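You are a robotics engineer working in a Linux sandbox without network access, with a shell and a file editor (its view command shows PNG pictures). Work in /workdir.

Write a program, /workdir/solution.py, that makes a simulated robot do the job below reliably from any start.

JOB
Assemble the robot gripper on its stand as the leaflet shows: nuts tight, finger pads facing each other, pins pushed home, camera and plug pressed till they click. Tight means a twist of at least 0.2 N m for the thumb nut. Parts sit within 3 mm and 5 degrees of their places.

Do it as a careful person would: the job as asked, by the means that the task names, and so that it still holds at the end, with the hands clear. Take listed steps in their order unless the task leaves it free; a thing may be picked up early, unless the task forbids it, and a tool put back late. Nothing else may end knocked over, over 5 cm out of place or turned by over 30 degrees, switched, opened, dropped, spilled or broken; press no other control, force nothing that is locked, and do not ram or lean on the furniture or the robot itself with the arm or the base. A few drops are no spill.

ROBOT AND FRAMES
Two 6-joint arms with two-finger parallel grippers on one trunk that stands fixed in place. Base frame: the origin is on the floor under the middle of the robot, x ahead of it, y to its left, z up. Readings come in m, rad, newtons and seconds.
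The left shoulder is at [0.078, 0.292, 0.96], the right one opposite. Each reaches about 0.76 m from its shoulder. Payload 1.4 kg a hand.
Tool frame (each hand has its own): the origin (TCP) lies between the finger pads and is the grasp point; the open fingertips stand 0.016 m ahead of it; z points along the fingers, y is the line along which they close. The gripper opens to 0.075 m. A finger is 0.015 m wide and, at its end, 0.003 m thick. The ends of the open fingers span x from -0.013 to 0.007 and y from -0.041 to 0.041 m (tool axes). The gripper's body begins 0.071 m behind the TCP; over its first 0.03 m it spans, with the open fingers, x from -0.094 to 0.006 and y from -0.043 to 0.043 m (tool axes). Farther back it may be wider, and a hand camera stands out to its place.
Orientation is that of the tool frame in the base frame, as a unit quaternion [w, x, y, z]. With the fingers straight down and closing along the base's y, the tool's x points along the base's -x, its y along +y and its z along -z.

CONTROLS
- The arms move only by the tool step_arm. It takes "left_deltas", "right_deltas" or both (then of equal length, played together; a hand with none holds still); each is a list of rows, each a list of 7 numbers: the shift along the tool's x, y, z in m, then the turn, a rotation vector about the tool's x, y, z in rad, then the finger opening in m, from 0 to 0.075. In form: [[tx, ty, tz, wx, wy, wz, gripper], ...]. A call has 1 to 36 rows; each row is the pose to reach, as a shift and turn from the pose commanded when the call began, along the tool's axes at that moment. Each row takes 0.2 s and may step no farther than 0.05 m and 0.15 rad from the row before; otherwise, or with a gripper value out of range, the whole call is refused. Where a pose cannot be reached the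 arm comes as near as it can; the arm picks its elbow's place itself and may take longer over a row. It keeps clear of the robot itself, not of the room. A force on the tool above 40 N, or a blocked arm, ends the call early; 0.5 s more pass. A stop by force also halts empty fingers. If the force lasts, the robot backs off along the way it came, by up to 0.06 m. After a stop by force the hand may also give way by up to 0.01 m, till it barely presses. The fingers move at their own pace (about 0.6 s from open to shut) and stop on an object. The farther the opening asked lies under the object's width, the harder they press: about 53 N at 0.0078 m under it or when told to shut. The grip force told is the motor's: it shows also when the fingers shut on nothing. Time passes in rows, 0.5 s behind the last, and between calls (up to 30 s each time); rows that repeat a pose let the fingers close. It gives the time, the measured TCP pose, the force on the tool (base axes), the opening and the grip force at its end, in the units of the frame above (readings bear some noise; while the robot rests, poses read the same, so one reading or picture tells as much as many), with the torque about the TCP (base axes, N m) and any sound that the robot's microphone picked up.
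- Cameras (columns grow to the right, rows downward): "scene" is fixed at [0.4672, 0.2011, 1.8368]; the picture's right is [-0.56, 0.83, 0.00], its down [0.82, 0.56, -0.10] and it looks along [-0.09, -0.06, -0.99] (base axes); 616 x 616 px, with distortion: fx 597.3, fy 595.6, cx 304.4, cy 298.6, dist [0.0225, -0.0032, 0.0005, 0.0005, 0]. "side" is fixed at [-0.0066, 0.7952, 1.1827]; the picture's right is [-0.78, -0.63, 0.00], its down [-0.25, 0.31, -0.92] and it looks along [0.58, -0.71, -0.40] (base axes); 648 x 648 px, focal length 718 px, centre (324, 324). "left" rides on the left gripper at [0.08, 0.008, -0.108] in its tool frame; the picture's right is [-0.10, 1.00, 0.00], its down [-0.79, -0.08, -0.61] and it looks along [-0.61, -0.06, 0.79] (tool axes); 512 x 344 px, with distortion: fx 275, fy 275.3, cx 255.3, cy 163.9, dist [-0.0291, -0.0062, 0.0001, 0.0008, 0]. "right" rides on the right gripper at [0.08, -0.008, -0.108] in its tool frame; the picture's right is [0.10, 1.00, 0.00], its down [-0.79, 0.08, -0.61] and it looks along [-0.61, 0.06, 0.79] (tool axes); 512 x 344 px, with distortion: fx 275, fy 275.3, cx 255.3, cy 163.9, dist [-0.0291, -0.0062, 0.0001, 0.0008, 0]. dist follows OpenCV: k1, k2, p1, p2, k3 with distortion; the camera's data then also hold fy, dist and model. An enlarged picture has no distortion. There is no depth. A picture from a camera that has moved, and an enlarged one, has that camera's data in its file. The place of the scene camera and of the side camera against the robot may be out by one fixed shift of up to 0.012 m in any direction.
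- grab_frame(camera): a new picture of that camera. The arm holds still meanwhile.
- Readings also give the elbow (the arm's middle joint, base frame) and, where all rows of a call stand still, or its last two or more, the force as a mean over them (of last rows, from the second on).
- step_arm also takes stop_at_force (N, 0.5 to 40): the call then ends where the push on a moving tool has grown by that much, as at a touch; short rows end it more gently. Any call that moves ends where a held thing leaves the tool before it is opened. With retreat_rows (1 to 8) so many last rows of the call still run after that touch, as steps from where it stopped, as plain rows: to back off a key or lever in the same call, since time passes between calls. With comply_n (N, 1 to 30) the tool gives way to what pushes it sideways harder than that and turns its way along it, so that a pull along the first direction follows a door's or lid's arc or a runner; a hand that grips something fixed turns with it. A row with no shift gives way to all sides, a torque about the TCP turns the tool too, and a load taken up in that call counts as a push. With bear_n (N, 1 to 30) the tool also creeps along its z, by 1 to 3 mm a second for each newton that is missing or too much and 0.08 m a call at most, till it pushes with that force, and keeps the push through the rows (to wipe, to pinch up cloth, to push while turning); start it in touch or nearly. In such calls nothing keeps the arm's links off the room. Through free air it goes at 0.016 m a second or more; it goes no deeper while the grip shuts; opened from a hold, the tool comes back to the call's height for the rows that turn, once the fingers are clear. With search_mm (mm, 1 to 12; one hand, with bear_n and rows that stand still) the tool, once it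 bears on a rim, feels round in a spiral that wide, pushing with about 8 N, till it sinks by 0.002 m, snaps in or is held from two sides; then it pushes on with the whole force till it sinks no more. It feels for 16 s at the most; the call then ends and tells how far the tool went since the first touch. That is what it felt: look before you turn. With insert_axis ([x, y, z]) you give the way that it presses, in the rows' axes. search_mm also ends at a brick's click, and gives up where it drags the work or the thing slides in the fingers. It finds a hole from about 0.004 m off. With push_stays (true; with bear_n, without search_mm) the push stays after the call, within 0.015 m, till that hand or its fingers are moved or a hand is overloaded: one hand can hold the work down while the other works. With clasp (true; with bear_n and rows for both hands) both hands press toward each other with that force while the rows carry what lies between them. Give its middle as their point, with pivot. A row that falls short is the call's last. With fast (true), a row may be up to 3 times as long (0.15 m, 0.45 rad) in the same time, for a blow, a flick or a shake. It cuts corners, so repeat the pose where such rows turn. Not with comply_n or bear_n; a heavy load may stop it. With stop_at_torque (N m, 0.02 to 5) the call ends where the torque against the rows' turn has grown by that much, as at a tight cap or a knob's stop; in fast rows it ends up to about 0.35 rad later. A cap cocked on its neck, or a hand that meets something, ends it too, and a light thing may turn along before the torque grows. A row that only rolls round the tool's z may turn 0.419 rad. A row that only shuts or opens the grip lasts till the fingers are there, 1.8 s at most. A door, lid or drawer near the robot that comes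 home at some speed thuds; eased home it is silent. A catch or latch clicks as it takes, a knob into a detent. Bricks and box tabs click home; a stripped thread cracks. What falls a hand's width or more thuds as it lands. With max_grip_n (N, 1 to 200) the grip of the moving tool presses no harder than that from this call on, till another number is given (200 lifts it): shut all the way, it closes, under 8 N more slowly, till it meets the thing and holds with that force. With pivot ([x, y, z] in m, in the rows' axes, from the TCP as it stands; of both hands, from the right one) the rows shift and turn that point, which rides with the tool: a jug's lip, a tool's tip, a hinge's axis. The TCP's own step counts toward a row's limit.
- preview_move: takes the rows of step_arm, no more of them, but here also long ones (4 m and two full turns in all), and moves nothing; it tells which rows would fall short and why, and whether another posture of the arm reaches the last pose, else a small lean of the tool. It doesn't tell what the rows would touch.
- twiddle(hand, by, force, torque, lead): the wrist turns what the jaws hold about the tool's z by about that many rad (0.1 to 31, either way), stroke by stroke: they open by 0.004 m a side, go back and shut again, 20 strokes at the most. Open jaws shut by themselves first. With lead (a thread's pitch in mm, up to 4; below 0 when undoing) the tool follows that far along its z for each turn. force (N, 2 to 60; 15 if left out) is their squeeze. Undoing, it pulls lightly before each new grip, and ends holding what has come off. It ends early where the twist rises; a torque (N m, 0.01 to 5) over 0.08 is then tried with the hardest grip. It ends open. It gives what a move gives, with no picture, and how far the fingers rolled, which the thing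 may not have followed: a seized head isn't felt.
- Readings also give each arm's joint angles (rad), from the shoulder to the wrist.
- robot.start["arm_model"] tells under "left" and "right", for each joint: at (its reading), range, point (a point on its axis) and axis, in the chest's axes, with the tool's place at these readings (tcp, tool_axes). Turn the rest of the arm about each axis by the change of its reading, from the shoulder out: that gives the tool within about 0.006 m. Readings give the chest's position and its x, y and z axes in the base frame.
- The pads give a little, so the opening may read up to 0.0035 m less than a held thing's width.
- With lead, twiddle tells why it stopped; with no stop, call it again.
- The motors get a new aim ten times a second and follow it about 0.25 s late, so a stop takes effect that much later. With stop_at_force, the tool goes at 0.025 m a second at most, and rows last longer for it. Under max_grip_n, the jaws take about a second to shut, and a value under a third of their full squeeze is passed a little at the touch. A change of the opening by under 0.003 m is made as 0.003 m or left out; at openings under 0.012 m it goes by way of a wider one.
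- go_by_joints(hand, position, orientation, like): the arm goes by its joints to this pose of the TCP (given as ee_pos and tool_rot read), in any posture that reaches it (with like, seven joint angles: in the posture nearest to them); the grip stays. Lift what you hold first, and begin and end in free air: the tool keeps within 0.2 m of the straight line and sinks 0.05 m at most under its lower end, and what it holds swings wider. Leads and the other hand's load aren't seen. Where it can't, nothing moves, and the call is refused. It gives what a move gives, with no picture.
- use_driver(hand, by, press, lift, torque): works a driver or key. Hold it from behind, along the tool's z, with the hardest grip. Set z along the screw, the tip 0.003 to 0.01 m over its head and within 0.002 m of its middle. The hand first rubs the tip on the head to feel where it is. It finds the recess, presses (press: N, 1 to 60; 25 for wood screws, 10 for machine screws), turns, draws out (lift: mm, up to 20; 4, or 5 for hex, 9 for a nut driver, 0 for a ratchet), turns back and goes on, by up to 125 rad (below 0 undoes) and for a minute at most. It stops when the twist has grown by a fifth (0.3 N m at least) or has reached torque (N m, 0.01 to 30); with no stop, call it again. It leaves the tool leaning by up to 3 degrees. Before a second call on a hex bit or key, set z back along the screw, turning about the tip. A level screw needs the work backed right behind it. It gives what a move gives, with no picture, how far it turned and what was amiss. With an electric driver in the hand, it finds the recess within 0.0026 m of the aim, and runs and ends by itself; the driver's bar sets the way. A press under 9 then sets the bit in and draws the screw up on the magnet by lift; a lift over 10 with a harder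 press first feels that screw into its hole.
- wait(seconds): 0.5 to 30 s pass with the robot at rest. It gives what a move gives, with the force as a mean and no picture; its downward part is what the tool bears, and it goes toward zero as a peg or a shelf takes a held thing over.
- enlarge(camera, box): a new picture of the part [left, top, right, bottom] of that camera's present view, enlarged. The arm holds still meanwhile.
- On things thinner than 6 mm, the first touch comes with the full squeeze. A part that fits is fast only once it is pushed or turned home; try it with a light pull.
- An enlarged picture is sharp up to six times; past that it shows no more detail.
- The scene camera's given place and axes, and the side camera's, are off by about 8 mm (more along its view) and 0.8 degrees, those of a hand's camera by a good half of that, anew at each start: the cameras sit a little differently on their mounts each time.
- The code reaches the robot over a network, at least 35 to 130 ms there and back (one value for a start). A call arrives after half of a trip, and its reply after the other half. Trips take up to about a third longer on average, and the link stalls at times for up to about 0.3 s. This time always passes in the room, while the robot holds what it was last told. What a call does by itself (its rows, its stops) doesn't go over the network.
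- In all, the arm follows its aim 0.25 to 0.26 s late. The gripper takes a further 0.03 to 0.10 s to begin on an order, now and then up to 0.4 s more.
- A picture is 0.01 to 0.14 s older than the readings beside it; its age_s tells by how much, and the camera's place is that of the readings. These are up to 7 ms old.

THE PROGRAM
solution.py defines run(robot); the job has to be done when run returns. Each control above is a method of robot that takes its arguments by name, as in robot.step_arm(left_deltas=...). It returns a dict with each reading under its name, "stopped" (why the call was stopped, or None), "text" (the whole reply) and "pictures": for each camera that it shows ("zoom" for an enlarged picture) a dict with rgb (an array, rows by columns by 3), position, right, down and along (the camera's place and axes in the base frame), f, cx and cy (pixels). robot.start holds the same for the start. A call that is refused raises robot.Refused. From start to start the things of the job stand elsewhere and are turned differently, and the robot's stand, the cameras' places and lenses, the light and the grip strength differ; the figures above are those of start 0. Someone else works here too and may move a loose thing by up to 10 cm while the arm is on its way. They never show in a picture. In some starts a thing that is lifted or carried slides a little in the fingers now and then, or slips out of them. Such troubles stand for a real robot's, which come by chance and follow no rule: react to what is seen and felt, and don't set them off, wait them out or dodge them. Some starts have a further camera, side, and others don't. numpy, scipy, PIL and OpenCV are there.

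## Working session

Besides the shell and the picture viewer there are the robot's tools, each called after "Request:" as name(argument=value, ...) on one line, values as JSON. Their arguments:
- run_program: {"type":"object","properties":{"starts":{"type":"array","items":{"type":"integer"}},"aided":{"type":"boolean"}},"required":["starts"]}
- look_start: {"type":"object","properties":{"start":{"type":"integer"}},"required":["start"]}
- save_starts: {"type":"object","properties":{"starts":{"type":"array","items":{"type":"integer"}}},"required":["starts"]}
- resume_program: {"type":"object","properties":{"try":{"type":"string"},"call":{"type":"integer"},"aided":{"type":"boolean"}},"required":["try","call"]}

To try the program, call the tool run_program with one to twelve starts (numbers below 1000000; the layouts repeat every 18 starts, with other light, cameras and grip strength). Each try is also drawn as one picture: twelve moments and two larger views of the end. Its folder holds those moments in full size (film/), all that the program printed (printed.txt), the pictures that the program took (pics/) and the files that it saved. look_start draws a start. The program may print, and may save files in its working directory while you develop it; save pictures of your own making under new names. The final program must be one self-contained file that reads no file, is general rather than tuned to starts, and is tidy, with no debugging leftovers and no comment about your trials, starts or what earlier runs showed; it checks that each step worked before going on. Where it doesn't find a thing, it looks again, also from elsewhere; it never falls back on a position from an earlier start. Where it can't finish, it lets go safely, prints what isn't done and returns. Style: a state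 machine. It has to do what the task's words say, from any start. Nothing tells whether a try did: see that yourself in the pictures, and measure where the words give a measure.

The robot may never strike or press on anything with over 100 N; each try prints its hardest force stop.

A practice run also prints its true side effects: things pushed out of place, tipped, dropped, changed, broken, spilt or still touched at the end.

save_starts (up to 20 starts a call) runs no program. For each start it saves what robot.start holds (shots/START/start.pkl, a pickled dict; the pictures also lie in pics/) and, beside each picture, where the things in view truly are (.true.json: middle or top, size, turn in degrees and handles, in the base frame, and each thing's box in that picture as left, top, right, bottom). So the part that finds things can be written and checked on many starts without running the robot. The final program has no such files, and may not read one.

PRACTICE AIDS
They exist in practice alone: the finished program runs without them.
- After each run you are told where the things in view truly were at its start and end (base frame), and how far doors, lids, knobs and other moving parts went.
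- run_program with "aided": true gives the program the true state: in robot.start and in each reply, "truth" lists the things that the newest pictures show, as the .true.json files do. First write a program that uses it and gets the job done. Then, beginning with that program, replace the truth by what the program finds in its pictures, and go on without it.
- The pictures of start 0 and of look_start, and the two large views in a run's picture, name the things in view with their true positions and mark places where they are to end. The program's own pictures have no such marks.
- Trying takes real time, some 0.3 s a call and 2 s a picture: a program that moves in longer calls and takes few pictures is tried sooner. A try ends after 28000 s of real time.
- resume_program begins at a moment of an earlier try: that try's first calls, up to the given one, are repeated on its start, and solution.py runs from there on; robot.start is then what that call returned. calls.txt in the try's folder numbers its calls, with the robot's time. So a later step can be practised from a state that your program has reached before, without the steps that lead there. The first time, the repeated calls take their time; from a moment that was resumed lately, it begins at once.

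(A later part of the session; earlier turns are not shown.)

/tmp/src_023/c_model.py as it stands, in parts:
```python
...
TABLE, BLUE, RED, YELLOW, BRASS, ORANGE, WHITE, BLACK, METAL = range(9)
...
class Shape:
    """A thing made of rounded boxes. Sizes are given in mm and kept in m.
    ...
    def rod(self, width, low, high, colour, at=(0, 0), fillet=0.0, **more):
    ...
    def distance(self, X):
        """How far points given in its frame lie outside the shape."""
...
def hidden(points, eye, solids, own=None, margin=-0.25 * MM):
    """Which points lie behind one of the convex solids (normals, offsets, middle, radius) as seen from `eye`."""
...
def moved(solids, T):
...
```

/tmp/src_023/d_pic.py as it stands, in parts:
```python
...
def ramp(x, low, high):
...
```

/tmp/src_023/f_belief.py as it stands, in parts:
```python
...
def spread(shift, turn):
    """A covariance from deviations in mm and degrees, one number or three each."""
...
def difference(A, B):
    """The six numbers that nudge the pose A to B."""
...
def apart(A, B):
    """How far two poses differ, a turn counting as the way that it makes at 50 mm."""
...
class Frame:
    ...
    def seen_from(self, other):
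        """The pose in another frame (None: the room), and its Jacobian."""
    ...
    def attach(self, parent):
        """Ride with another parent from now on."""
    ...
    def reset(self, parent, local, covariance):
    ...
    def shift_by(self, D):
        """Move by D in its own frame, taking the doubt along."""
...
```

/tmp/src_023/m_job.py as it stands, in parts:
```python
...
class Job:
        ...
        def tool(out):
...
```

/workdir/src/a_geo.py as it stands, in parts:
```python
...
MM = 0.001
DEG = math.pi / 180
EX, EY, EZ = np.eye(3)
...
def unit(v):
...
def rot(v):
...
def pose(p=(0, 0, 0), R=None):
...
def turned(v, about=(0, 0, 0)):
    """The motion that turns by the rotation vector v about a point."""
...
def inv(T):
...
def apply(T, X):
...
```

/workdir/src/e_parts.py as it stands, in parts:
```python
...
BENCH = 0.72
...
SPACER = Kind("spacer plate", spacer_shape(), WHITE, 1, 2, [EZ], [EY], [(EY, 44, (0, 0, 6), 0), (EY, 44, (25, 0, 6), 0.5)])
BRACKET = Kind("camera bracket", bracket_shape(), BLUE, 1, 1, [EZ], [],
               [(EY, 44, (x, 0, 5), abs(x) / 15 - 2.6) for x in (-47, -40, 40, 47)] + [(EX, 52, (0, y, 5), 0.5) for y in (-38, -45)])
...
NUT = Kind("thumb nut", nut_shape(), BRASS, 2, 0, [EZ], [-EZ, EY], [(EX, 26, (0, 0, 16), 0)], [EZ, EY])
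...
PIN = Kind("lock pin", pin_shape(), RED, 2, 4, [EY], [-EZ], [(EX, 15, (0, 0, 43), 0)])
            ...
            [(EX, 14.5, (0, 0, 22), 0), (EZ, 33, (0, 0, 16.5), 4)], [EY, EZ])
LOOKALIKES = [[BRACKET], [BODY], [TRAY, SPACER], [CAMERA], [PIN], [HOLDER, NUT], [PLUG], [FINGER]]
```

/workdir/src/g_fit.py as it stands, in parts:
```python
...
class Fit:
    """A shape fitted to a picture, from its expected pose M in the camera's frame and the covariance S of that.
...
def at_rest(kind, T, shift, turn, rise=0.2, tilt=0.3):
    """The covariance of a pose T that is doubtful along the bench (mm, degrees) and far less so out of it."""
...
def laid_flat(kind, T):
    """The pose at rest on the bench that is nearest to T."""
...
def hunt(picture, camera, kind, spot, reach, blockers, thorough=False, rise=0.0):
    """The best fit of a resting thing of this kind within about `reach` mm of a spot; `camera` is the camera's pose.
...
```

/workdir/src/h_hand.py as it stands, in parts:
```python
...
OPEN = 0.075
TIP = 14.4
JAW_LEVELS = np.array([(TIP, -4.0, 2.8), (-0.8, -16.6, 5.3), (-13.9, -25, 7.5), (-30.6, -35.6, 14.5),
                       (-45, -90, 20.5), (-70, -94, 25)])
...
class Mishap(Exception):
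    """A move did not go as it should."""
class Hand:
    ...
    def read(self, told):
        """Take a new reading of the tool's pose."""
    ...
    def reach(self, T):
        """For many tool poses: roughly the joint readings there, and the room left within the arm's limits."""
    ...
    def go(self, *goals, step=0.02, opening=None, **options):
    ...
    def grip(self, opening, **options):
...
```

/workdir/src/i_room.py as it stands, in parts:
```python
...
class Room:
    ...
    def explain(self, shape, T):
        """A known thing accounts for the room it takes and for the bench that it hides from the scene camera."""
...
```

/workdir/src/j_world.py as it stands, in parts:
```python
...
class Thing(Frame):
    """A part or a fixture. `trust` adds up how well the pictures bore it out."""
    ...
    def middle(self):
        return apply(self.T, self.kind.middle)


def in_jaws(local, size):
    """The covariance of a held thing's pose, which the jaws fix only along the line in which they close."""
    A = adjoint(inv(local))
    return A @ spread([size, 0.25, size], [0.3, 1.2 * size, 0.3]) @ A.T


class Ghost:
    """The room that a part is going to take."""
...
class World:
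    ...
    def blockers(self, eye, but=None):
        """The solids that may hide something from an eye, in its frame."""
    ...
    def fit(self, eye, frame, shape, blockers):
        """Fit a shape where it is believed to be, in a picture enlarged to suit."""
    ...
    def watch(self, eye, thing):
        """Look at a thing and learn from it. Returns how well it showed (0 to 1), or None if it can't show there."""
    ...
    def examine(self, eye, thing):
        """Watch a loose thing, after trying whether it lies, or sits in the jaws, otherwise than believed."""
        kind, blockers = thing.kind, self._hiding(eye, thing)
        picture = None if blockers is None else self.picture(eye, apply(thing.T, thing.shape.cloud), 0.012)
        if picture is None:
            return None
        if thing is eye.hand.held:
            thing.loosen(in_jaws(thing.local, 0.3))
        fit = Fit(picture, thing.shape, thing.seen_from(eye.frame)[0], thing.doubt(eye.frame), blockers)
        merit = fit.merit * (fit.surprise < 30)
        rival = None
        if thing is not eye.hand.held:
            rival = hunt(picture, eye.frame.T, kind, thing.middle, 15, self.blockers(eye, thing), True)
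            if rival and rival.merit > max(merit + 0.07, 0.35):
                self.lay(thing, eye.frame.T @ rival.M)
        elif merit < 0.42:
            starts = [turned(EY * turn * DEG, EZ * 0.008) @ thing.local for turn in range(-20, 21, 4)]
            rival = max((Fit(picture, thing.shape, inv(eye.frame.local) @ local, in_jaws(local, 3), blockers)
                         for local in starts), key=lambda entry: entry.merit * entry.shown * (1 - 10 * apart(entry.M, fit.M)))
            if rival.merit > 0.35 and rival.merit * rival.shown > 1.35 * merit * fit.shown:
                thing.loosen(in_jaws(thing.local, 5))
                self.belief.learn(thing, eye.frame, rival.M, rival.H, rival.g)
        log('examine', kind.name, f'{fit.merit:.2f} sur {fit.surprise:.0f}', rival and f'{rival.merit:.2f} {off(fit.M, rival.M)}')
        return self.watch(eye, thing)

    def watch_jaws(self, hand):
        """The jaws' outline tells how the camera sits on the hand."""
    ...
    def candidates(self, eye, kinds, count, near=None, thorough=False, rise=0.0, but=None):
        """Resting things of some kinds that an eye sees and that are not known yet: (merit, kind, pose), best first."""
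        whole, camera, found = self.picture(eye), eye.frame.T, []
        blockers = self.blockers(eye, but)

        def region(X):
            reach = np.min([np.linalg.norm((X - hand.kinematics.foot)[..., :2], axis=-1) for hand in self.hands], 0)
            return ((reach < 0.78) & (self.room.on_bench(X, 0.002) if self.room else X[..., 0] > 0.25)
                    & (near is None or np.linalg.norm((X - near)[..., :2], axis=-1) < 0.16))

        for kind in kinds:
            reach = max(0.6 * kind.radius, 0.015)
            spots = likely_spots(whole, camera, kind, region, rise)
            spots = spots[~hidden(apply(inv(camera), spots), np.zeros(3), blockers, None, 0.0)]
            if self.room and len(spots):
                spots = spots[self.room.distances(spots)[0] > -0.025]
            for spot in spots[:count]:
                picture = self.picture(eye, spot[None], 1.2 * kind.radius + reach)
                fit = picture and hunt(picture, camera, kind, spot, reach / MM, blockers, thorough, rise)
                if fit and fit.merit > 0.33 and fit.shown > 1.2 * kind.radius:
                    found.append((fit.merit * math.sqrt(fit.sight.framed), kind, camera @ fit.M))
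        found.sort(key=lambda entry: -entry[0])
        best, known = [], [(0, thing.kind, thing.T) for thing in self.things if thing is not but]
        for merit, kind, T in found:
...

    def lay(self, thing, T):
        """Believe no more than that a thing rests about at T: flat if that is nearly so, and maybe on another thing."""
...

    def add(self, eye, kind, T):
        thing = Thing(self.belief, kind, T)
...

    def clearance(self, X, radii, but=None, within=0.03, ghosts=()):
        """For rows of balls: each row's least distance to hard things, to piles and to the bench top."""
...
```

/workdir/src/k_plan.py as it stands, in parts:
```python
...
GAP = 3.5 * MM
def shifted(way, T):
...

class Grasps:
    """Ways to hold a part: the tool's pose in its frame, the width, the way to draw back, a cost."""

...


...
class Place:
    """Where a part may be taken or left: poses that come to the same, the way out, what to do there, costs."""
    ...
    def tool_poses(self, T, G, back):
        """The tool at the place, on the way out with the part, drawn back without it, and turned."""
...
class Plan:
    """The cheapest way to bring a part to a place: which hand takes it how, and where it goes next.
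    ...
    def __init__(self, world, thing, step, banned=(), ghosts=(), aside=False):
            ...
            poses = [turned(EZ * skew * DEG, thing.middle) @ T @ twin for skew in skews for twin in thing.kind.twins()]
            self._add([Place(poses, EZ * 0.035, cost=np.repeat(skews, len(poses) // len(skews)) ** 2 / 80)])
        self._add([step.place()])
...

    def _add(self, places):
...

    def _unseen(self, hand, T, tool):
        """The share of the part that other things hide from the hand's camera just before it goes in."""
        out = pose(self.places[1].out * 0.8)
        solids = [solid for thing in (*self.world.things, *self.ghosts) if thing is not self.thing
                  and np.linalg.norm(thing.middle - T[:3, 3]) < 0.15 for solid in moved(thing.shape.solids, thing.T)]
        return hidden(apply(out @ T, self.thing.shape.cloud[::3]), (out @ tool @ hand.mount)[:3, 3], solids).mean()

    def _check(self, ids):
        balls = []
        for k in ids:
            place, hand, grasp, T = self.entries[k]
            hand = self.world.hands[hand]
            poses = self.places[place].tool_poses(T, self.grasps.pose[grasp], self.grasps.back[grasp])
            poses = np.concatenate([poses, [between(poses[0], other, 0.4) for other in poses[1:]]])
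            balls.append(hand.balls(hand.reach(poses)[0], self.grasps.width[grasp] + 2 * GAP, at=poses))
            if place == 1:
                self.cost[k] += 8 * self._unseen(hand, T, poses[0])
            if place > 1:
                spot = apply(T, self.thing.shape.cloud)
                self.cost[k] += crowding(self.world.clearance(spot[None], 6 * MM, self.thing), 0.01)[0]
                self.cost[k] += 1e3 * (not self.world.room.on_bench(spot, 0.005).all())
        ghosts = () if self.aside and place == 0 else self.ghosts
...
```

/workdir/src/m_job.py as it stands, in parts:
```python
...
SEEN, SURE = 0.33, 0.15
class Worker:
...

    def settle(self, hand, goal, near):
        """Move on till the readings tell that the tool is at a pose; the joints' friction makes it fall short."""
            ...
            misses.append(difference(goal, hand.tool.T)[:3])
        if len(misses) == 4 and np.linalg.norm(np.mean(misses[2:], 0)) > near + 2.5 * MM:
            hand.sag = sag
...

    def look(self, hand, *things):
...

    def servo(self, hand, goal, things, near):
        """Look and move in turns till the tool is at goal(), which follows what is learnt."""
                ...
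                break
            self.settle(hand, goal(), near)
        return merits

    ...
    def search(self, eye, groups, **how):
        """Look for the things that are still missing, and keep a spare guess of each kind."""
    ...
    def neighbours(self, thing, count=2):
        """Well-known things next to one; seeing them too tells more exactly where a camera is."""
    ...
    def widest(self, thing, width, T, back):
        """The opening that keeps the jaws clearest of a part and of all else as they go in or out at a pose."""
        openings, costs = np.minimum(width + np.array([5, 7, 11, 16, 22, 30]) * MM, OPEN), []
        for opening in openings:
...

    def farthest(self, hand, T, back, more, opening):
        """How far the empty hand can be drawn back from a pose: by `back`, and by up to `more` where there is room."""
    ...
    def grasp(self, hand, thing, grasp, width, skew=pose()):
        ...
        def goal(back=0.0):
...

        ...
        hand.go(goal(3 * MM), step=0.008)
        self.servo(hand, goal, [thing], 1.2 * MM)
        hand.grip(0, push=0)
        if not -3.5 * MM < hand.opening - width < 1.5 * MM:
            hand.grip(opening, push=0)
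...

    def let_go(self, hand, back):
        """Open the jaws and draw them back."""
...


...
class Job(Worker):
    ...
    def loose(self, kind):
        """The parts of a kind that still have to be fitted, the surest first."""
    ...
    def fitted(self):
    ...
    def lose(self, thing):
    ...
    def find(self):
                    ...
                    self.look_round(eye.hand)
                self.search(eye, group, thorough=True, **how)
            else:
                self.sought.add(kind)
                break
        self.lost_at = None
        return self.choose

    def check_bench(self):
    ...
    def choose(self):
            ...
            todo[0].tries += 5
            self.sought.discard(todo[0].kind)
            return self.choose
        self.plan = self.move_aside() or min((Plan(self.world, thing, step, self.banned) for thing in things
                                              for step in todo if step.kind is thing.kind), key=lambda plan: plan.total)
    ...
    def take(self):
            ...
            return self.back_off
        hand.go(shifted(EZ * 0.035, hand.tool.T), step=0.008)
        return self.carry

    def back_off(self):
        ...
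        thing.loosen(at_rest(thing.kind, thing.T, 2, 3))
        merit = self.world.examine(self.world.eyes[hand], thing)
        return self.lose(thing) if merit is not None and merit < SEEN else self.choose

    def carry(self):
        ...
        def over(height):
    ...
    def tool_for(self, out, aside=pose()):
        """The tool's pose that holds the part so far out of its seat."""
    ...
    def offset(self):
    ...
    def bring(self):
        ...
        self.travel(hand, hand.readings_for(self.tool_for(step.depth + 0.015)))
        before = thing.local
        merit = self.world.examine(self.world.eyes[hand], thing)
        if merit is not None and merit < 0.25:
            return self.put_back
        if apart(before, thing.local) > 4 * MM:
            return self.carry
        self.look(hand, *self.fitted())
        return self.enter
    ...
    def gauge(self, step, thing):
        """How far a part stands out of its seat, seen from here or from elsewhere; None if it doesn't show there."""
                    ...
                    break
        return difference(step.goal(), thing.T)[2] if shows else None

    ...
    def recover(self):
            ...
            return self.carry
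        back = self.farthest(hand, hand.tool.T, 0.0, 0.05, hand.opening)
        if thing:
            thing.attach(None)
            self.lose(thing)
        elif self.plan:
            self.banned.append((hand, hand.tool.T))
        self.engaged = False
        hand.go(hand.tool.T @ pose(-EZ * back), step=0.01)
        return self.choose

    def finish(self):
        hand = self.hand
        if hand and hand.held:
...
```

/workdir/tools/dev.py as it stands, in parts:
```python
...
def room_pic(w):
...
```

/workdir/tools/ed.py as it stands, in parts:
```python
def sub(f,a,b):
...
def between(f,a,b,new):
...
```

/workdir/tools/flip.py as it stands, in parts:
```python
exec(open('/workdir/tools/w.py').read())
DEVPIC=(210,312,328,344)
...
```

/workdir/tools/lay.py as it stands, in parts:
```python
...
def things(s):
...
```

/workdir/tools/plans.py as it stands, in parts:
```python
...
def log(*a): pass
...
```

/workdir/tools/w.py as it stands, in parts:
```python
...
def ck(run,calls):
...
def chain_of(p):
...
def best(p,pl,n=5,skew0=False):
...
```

View /workdir/v/a.png

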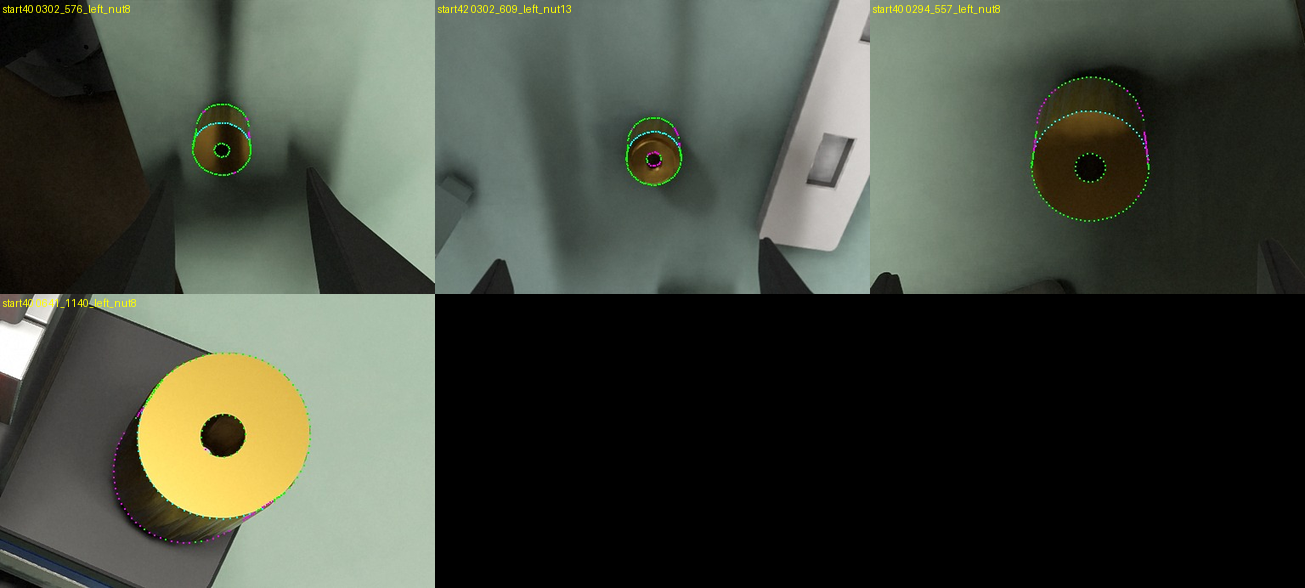

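```bash
cd /workdir; cat > /tmp/e.py <<'E'
exec(open('/workdir/tools/ed.py').read())
sub('e_parts.py','''LOOKALIKES =''','''COLLAR = Shape().rod(20, 30.9, 31, METAL, ends=(0, 1), creases=(0, 1, 0))
OVER = turned(EX * math.pi, EZ * 15.5 * MM)
LOOKALIKES =''')
sub('j_world.py','''            rival = hunt(picture, eye.frame.T, kind, thing.middle, 15, self.blockers(eye, thing), True)''',
'''            rival = hunt(picture, eye.frame.T, kind, thing.middle, 15, self.blockers(eye, thing), True, thing.rise)''')
sub('j_world.py','''        return apply(self.T, self.kind.middle)

''','''        return apply(self.T, self.kind.middle)

    @property
    def rise(self):
        """How high the thing that bears it is; 0 on the bench."""
        height = apply(self.T, self.shape.cloud)[:, 2].min() - BENCH
        return height * (height > 4 * MM)

''')
sub('j_world.py','''        return self.watch(eye, thing)

    def watch_jaws''','''        merit = self.watch(eye, thing)
        if kind is NUT and merit and merit > 0.25 and self._upturned(eye, thing, picture, blockers):
            lift = apply(thing.T, thing.shape.cloud)[:, 2].min() - apply(thing.T @ OVER, thing.shape.cloud)[:, 2].min()
            if thing.parent:
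                thing.shift_by(OVER)
            else:
                self.lay(thing, pose(EZ * lift) @ thing.T @ OVER)
            return self.watch(eye, thing)
        return merit

    @staticmethod
    def _upturned(eye, nut, picture, blockers):
        """Whether the ring of a nut's collar tells that the other end shows than is believed."""
        M = nut.seen_from(eye.frame)[0]
        facing = -unit(apply(M, NUT.middle)) @ M[:3, 2]
        ring = Fit(picture, COLLAR, M if facing > 0 else M @ OVER, spread([0.5, 0.5, 0.8], 0.5), blockers)
        log('ring', round(facing, 2), round(ring.support, 2), round(ring.shown / MM))
        return abs(facing) > 0.6 and ring.shown > 0.04 and (ring.support > 0.42) == (facing > 0)

    def watch_jaws''')
sub('j_world.py','''                if fit and fit.merit > 0.33 and fit.shown > 1.2 * kind.radius:''',
'''                if fit and fit.merit > 0.33 and fit.shown > 1.2 * kind.radius and (not rise or self.borne(kind, camera @ fit.M)):''')
between('j_world.py','''    def lay(self''','''    def add(self''','''    def borne(self, kind, T):
        """Whether a thing would touch a bigger one with its foot."""
        X = apply(T, kind.shape.cloud)
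        foot = X[X[:, 2] < X[:, 2].min() + 2 * MM]
        return any(other.shape.distance(apply(inv(other.T), foot)).min() < 3 * MM + 0.1 * (foot[0, 2] - BENCH)
                   for other in self.things if other.kind.radius > 0.9 * kind.radius and other.kind is not kind)

    def lay(self, thing, T):
        """Believe no more than that a thing rests about at T: flat if that is nearly so, and maybe on another thing."""
        kind, flat = thing.kind, laid_flat(thing.kind, T)
        if apart(flat, T) > 3.5 * MM:
            return thing.reset(None, T, at_rest(kind, T, 15, 5, 5, 5))
        return thing.reset(None, flat, at_rest(kind, flat, 15, 5, 6 if self.borne(kind, flat) else 0.4, 0.5))

''')
# planning
sub('k_plan.py','''class Grasps:''','''def way_out(world, thing):
    """How to lift a part: straight up, or first along the bench if something stands over it."""
    X = apply(thing.T, thing.shape.cloud[::3])
    ways = np.array([rot(EZ * k * 30 * DEG) @ EX * far * MM for far in (0, 8, 16, 24, 32) for k in range(12 if far else 1)])
    paths = [[X + way * s + EZ * h * MM for s, h in ((0.5, 4), (1, 4), (1, 15), (1, 25), (1, 35))] for way in ways]
    hard = world.clearance(np.reshape(paths, (len(ways), -1, 3)), 0.0, thing)[0]
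    return ways[np.argmin(np.linalg.norm(ways, axis=1) / 0.01 + 20 * ramp(hard, 3 * MM, -6 * MM))] + EZ * 0.035


def span(shape, T):
    """The opening that takes in what lies between the jaws of a shape with the pose T in the tool's frame."""
    x, y, z = apply(T, shape.cloud).T / MM
    within = (z < TIP + 1) & (x < 9) & (x > np.interp(-z, -JAW_LEVELS[:, 0], JAW_LEVELS[:, 1]) - 3)
    return 2 * np.abs(y[within]).max(initial=0) * MM


class Grasps:''')
sub('k_plan.py','''            self._add([Place(poses, EZ * 0.035, cost=np.repeat''','''            self._add([Place(poses, way_out(world, thing), cost=np.repeat''')
between('k_plan.py','''    def _unseen(self''','''            if place > 1:''','''    def _unseen(self, hand, T, tool):
        """The share of the part at T that other things hide from the hand's camera."""
        solids = [solid for thing in (*self.world.things, *self.ghosts) if thing is not self.thing
                  and np.linalg.norm(thing.middle - T[:3, 3]) < 0.15 for solid in moved(thing.shape.solids, thing.T)]
        return hidden(apply(T, self.thing.shape.cloud[::3]), (tool @ hand.mount)[:3, 3], solids).mean()

    def _check(self, ids):
        balls, shape = [], self.thing.shape
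        for k in ids:
            place, hand, grasp, T = self.entries[k]
            hand, opening = self.world.hands[hand], self.grasps.width[grasp] + 2 * GAP
            poses = self.places[place].tool_poses(T, self.grasps.pose[grasp], self.grasps.back[grasp])
            poses = np.concatenate([poses, [between(poses[0], other, 0.4) for other in poses[1:]]])
            if place == 0:
                opening += max(span(shape, inv(poses[0]) @ self.thing.T) - span(shape, inv(poses[0]) @ T), 0)
                self.cost[k] += 1e3 * (opening > OPEN) + 3 * self._unseen(hand, T, poses[2])
            balls.append(hand.balls(hand.reach(poses)[0], opening, at=poses))
            if place == 1:
                out = pose(self.places[1].out * 0.8)
                self.cost[k] += 8 * self._unseen(hand, out @ T, out @ poses[0])
''')
# job
sub('m_job.py','''    def settle(self, hand, goal, near):''','''    def settle(self, hand, goal, near, slack=2.5 * MM):''')
sub('m_job.py','''> near + 2.5 * MM:''','''> near + slack:''')
sub('m_job.py','''    def servo(self, hand, goal, things, near):''','''    def servo(self, hand, goal, things, near, slack=2.5 * MM):''')
sub('m_job.py','''            self.settle(hand, goal(), near)
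''','''            self.settle(hand, goal(), near, slack)
''')
sub('m_job.py','''np.array([5, 7, 11, 16, 22, 30])''','''np.array([5, 7, 11, 16, 22, 30, 40])''')
sub('m_job.py','''        self.servo(hand, goal, [thing], 1.2 * MM)
        hand.grip(0, push=0)
        if not -3.5 * MM < hand.opening - width < 1.5 * MM:''','''        self.servo(hand, goal, [thing], 1.2 * MM, 4.5 * MM)
        hand.grip(0, push=0)
        if not -3.5 * MM < hand.opening - width < 2.5 * MM:''')
sub('m_job.py','''        hand.go(shifted(EZ * 0.035, hand.tool.T), step=0.008)
        return self.carry
''','''        out = plan.places[0].out
        hand.go(shifted(out * [1, 1, 0.11], hand.tool.T), shifted(out, hand.tool.T), step=0.008)
        return self.carry
''')
sub('m_job.py','''    def let_go(self, hand, back):''','''    def recheck(self, hand):
        """Look at the held part, which should sit in the jaws as believed. Returns how well it showed."""
        before = hand.held.local
        merit = self.world.examine(self.world.eyes[hand], hand.held)
        if apart(before, hand.held.local) > 4 * MM:
            raise Mishap(f"the {hand.held.kind.name} has shifted in the jaws")
        return merit

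    def let_go(self, hand, back):''')
sub('m_job.py','''        self.world.examine(self.world.eyes[hand], thing)
        self.look(hand, *self.neighbours(thing))
        self.servo(hand, lambda: over(4 * MM), [thing], 1.5 * MM)''','''        self.recheck(hand)
        self.look(hand, *self.neighbours(thing))
        self.servo(hand, lambda: over(4 * MM), [thing], 1.5 * MM, 0.02)''')
sub('m_job.py','''        before = thing.local
        merit = self.world.examine(self.world.eyes[hand], thing)
        if merit is not None and merit < 0.25:
            return self.put_back
        if apart(before, thing.local) > 4 * MM:
            return self.carry
''','''        merit = self.recheck(hand)
        if merit is not None and merit < 0.25:
            return self.put_back
''')
sub('m_job.py','''            self.world.examine(self.world.eyes[hand], thing)
            self.look(hand, *self.fitted())
            self.servo(hand, lambda: self.tool_for(step.depth + 3''','''            self.recheck(hand)
            self.look(hand, *self.fitted())
            self.servo(hand, lambda: self.tool_for(step.depth + 3''')
sub('m_job.py','''                self.search(eye, group, thorough=True, **how)
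            else:
                self.sought.add(kind)
                break
        self.lost_at = None
        return self.choose
''','''                stack = next((step for step in self.steps[:4] if not step.done), self.steps[4]).seat[2, 3]
                for rise in (0, 0.011, stack) if eye.hand else (0,):
                    self.search(eye, group, thorough=True, rise=rise, **how)
            else:
                self.sought.add(kind)
                break
        self.lost_at = None
        return self.choose

    def look_in_seat(self):
        """A part that is missing may have slipped into its seat."""
        todo = [step for step in self.steps if not step.done]
        thing = Thing(self.world.belief, todo[0].kind, todo[0].goal())
        self.world.things.append(thing)
        for step in [step for step in todo if step.kind is thing.kind]:
            for step.out in (0.0, step.depth / 2):
                if self.gauge(step, thing) is not None and (plan := Plan(self.world, thing, step)).total < np.inf:
                    self.plan = plan
                    return self.check
            step.out = step.depth
        self.world.things.remove(thing)
        return self.choose
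''')
sub('m_job.py','''            self.sought.discard(todo[0].kind)
            return self.choose
''','''            self.sought.discard(todo[0].kind)
            return self.look_in_seat
''')
sub('m_job.py','''        return difference(step.goal(), thing.T)[2] if shows else None''','''        out = difference(step.goal(), thing.T)[2]
        return out if shows and out > -3 * MM else None''')
between('m_job.py','''        back = self.farthest(hand, hand.tool.T, 0.0, 0.05, hand.opening)''','''    def finish(self''','''        back = self.farthest(hand, hand.tool.T, 0.0, 0.05, hand.opening)
        at_seat = thing and np.linalg.norm(self.offset()[:3]) < self.plan.step.depth + 0.02
        if thing:
            thing.attach(None)
            self.lose(thing)
        elif self.plan:
            self.banned.append((hand, hand.tool.T))
        self.engaged = False
        hand.go(hand.tool.T @ pose(-EZ * back), step=0.01)
        return self.look_in_seat if at_seat else self.choose

''')
E
python3 /tmp/e.py; tools/build.sh; export OMP_NUM_THREADS=1; time python3 tools/plans.py 036_start38 036_start40 036_start42 036_start43@1 036_start45 036_start52
```

```text
2813 solution.py
036_start38 plat 2r; brac 2r; body 0r; nut 3l; nut 3l; fing 6l~; fing 1l; pin 3r; pin 3r; came 18r~(6s); plug 15r~w33(15s)
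036_start40 plat 2l; brac 2l; body 0l; nut 2l; nut 2l; fing 0l; fing 0l; pin 8l; pin 3l; came 39l~(6s); plug 14r~w33
036_start42 plat 2r; brac 2r; body 2l; nut 3l(7s); nut 3l; fing 3r; fing 2l; pin 3r; pin 3r; came 10r~; plug 15r~w33(4s)
036_start43 plat 2l; brac 12r~; body 0l; nut 8r~; nut 3l; fing 1l; fing 1l; pin 3l; pin 3r; came inf; plug 6r
036_start45 plat 16l~; brac 2r; body 1l; nut inf(5s); nut 11r(5s); fing 4r; fing 3r; pin 4r; pin 2r; came 28l~; plug 10r~(6s)
036_start52 plat 3r; brac 2r; body 1l; nut 4l; nut 4l; fing 11l; fing 1l; pin inf; pin 3r; came 26r~(5s); plug 15r~w33
real	2m3.730s
user	2m3.355s
sys	0m0.264s
```

```bash
cd /workdir; export OMP_NUM_THREADS=1; cat > /tmp/a.py <<'E'
exec(open('/workdir/tools/w.py').read())
job=ck('36_43',370);w=job.world
p=Plan(w,job.loose(BRACKET)[0],job.steps[2]);chain_of(p);best(p,0,3,True)
a=room_pic(w)
job=ck('36_45',167);w=job.world;[w.room.explain(t.shape,t.T) for t in w.things if t.trust>SURE]
p=Plan(w,job.loose(SPACER)[0],job.steps[1]);chain_of(p);best(p,0,3,True);best(p,1,2)
for t in job.loose(NUT):
    p=Plan(w,t,job.steps[4],(),[Ghost(b.kind,b.goal()) for b in job.steps[1:4]],True);print(p.places[0].out);chain_of(p)
b=room_pic(w)
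job=ck('36_52',229);w=job.world
t=min(job.loose(PIN),key=lambda t:np.linalg.norm(t.middle-w.stand.middle))
p=Plan(w,t,job.steps[8],(),[Ghost(b.kind,b.goal()) for b in job.steps[1:8]],True);print(p.places[0].out);chain_of(p);best(p,0,3)
cv2.imwrite('v/a.png',np.vstack([a,b,room_pic(w)])[:,100:640,::-1].repeat(1,0))
E
python3 /tmp/a.py
```

```text
total 12.0
   pl0 right cost 0.9 g 1.6 z [ 0.  0. -1.] room 0.53 hard 45.8 lock pin pile 11.4 top 1.3 at [ 0.472 -0.159  0.72 ] up [-0.  0.  1.]
   pl12 right cost 3.7 g 1.6 z [ 0.  0. -1.] room 0.52 hard 16.4 padded finger pile 57.2 top 1.5 at [ 0.448 -0.097  0.72 ] up [0. 0. 1.]
   pl12 left cost 4.0 g 1.6 z [ 0.09 -0.15 -0.98] room 0.20 hard 15.5 padded finger pile 85.8 top 0.6 at [ 0.448 -0.097  0.72 ] up [0. 0. 1.]
   pl1 left cost 3.4 g 1.6 z [-0.   -0.17 -0.98] room 0.10 hard 3.3 spacer plate pile 148.0 top 54.4 at [0.536 0.053 0.774] up [-0. -0.  1.]
 place 0 28
   pl0 right cost 0.9 g 1.6 z [ 0.  0. -1.] room 0.53 hard 45.8 lock pin pile 11.4 top 1.3
   pl0 right cost 1.2 g 1.6 z [ 0.17 -0.01 -0.98] room 0.63 hard 112.1 padded finger pile 10.7 top 0.4
   pl0 right cost 1.2 g 1.7 z [-0.17  0.01 -0.98] room 0.38 hard 29.2 lock pin pile 9.4 top 0.5
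total 15.6
   pl0 left cost 0.7 g 1.1 z [ 0.01 -0.   -1.  ] room 0.18 hard 18.7 gripper body pile 148.0 top 2.3 at [0.553 0.112 0.72 ] up [-0.  0.  1.]
   pl10 left cost 2.5 g 1.1 z [ 0.  0. -1.] room 0.27 hard 32.9 gripper body pile 148.0 top 2.5 at [0.5   0.085 0.72 ] up [0. 0. 1.]
   pl10 right cost 3.8 g 1.6 z [ 0.17  0.3  -0.94] room 0.10 hard 12.8 padded finger pile 148.0 top 0.8 at [0.5   0.085 0.72 ] up [0. 0. 1.]
   pl1 right cost 8.6 g 1.6 z [ 0.24  0.24 -0.94] room 0.57 hard -0.0 padded finger pile 117.3 top 42.6 at [ 0.483 -0.118  0.762] up [-0. -0.  1.]
 place 0 40
   pl0 left cost 0.6 g 1.1 z [ 0.13  0.13 -0.98] room 0.24 hard 16.6 gripper body pile 148.0 top 1.5
   pl0 left cost 0.6 g 1.1 z [ 0.13  0.13 -0.98] room 0.24 hard 16.6 gripper body pile 148.0 top 1.5
   pl0 left cost 0.6 g 0.7 z [ 0.01 -0.   -1.  ] room 0.18 hard 18.1 gripper body pile 148.0 top 0.8
 place 1 135
   pl1 right cost 1.0 g 0.5 z [ 0.12  0.12 -0.98] room 0.25 hard 3.6 stand pile 148.0 top 34.0
   pl1 right cost 1.0 g 0.5 z [ 0.12  0.12 -0.98] room 0.25 hard 3.6 stand pile 148.0 top 37.0
[0.008 0.    0.035]
total 21.1
   pl0 right cost 6.1 g 0.3 z [ 0.32  0.11 -0.94] room 0.16 hard 0.8 stand pile 148.0 top 7.4 at [ 0.551 -0.07   0.72 ] up [-0. -0.  1.]
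   pl2 right cost 2.2 g 0.3 z [ 0.    0.34 -0.94] room 0.50 hard 23.6 thumb nut pile 89.7 top 7.5 at [ 0.335 -0.065  0.72 ] up [0. 0. 1.]
   pl2 right cost 2.1 g 0.0 z [ 0.24 -0.24 -0.94] room 0.50 hard 21.3 thumb nut pile 90.3 top 4.7 at [ 0.335 -0.065  0.72 ] up [0. 0. 1.]
   pl1 right cost 10.7 g 0.0 z [ 0.24  0.24 -0.94] room 0.26 hard 13.6 stand pile 148.0 top 76.2 at [ 0.523 -0.078  0.792] up [ 0. -0.  1.]
[0.    0.    0.035]
total 14.8
   pl0 left cost 0.0 g 0.0 z [-0.  0. -1.] room 0.25 hard 30.1 padded finger pile 148.0 top 2.8 at [ 0.393 -0.046  0.72 ] up [-0.  0.  1.]
   pl2 left cost 2.0 g 0.0 z [ 0.  0. -1.] room 0.28 hard 19.6 padded finger pile 148.0 top 3.0 at [ 0.365 -0.035  0.72 ] up [0. 0. 1.]
   pl2 right cost 2.1 g 0.0 z [ 0.24 -0.24 -0.94] room 0.49 hard 17.8 padded finger pile 129.9 top 4.7 at [ 0.365 -0.035  0.72 ] up [0. 0. 1.]
   pl1 right cost 10.7 g 0.0 z [ 0.24  0.24 -0.94] room 0.26 hard 13.6 stand pile 148.0 top 76.2 at [ 0.523 -0.078  0.792] up [ 0. -0.  1.]
[0.    0.    0.035]
total inf
 place 0 196
   pl0 right cost 1032.6 g 0.7 z [ 0.17 -0.02 -0.99] room 0.18 hard -4.5 stand pile 77.1 top 1.4
   pl0 right cost 1032.6 g 0.7 z [ 0.17 -0.02 -0.99] room 0.18 hard -4.5 stand pile 77.1 top 1.4
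   pl0 right cost 1032.6 g 1.1 z [ 0.33 -0.04 -0.94] room 0.38 hard -4.4 stand pile 81.6 top 2.1
```

View /workdir/v/a.png

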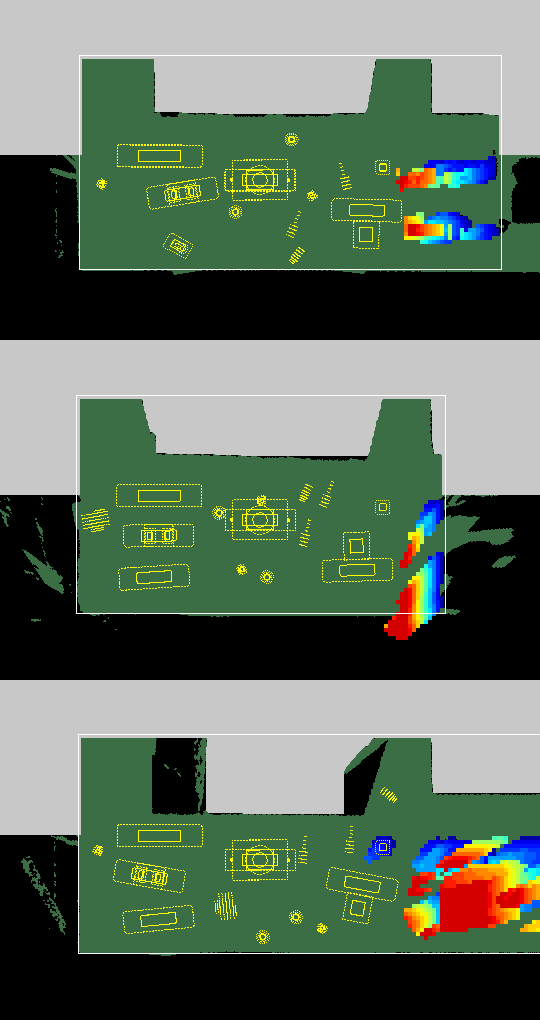

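```bash
cd /workdir; ls; wc -l src/*.py; cat tools/build.sh; cat exp.py; du -sh runs; df -h . | tail -1
```

```text
__pycache__
data
exp.py
mon.txt
pics
runs
shots
solution.py
src
start0
tools
v
    77 src/a_geo.py
    79 src/b_kin.py
   182 src/c_model.py
   245 src/d_pic.py
   129 src/e_parts.py
   159 src/f_belief.py
   172 src/g_fit.py
   255 src/h_hand.py
   122 src/i_room.py
   284 src/j_world.py
   275 src/k_plan.py
    43 src/l_steps.py
   681 src/m_job.py
   110 src/z_dev.py
  2813 total
#!/bin/bash
cd /workdir
if [ "$1" = final ]; then cat src/[a-y]_*.py > solution.py; else cat src/[a-z]_*.py > solution.py; fi
python3 -m py_compile solution.py && wc -l solution.py
job=resume(36,280,robot) if False else upgrade(load_state('/workdir/runs/036_start45/ck_280_end.pkl',robot),robot)
h=job.world.hands[1];K=h.kinematics
def show(t): print(t,'q',h.q,'aim-q',((h.aim-h.q)*1e3).round())
h.sag=np.zeros(6)
h.go(shifted(EZ*0.06,h.tool.T));show('up')
def anchor(q):
    T=K.frames(q)[-1];x,y,z,w=Rotation.from_matrix(T[:3,:3]).as_quat()
    t0=h.reply['time']
    r=robot.go_by_joints(hand='right',position=[float(v) for v in T[:3,3]],orientation=[float(v) for v in (w,x,y,z)],like=[float(v) for v in h.reply['right_joint angles']])
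    print(r['time']-t0,[l for l in r['text'].split('\n') if not l.startswith(('left_','right_','time','chest'))])
    h.take(r);h.aim=q;h.sag=np.zeros(6)
anchor(h.q);show('anch')
for k in range(2):
    h.go(shifted(EZ*0.04,h.tool.T));show('up')
    h.go(shifted(-EZ*0.04,h.tool.T));show('down')
anchor(h.q);show('anch')
h.go(shifted(EZ*0.04,h.tool.T));show('up')
h.go(shifted(-EZ*0.04,h.tool.T));show('down')
anchor(h.q+0.01);show('anch')
h.follow(h.spaced([h.q,folded(h.q[0])]));show('fold')
h.follow(h.spaced([h.q,folded(-1)]));show('park')
9.8G	runs
/dev/vda        252G   12G   70G  15% /
```

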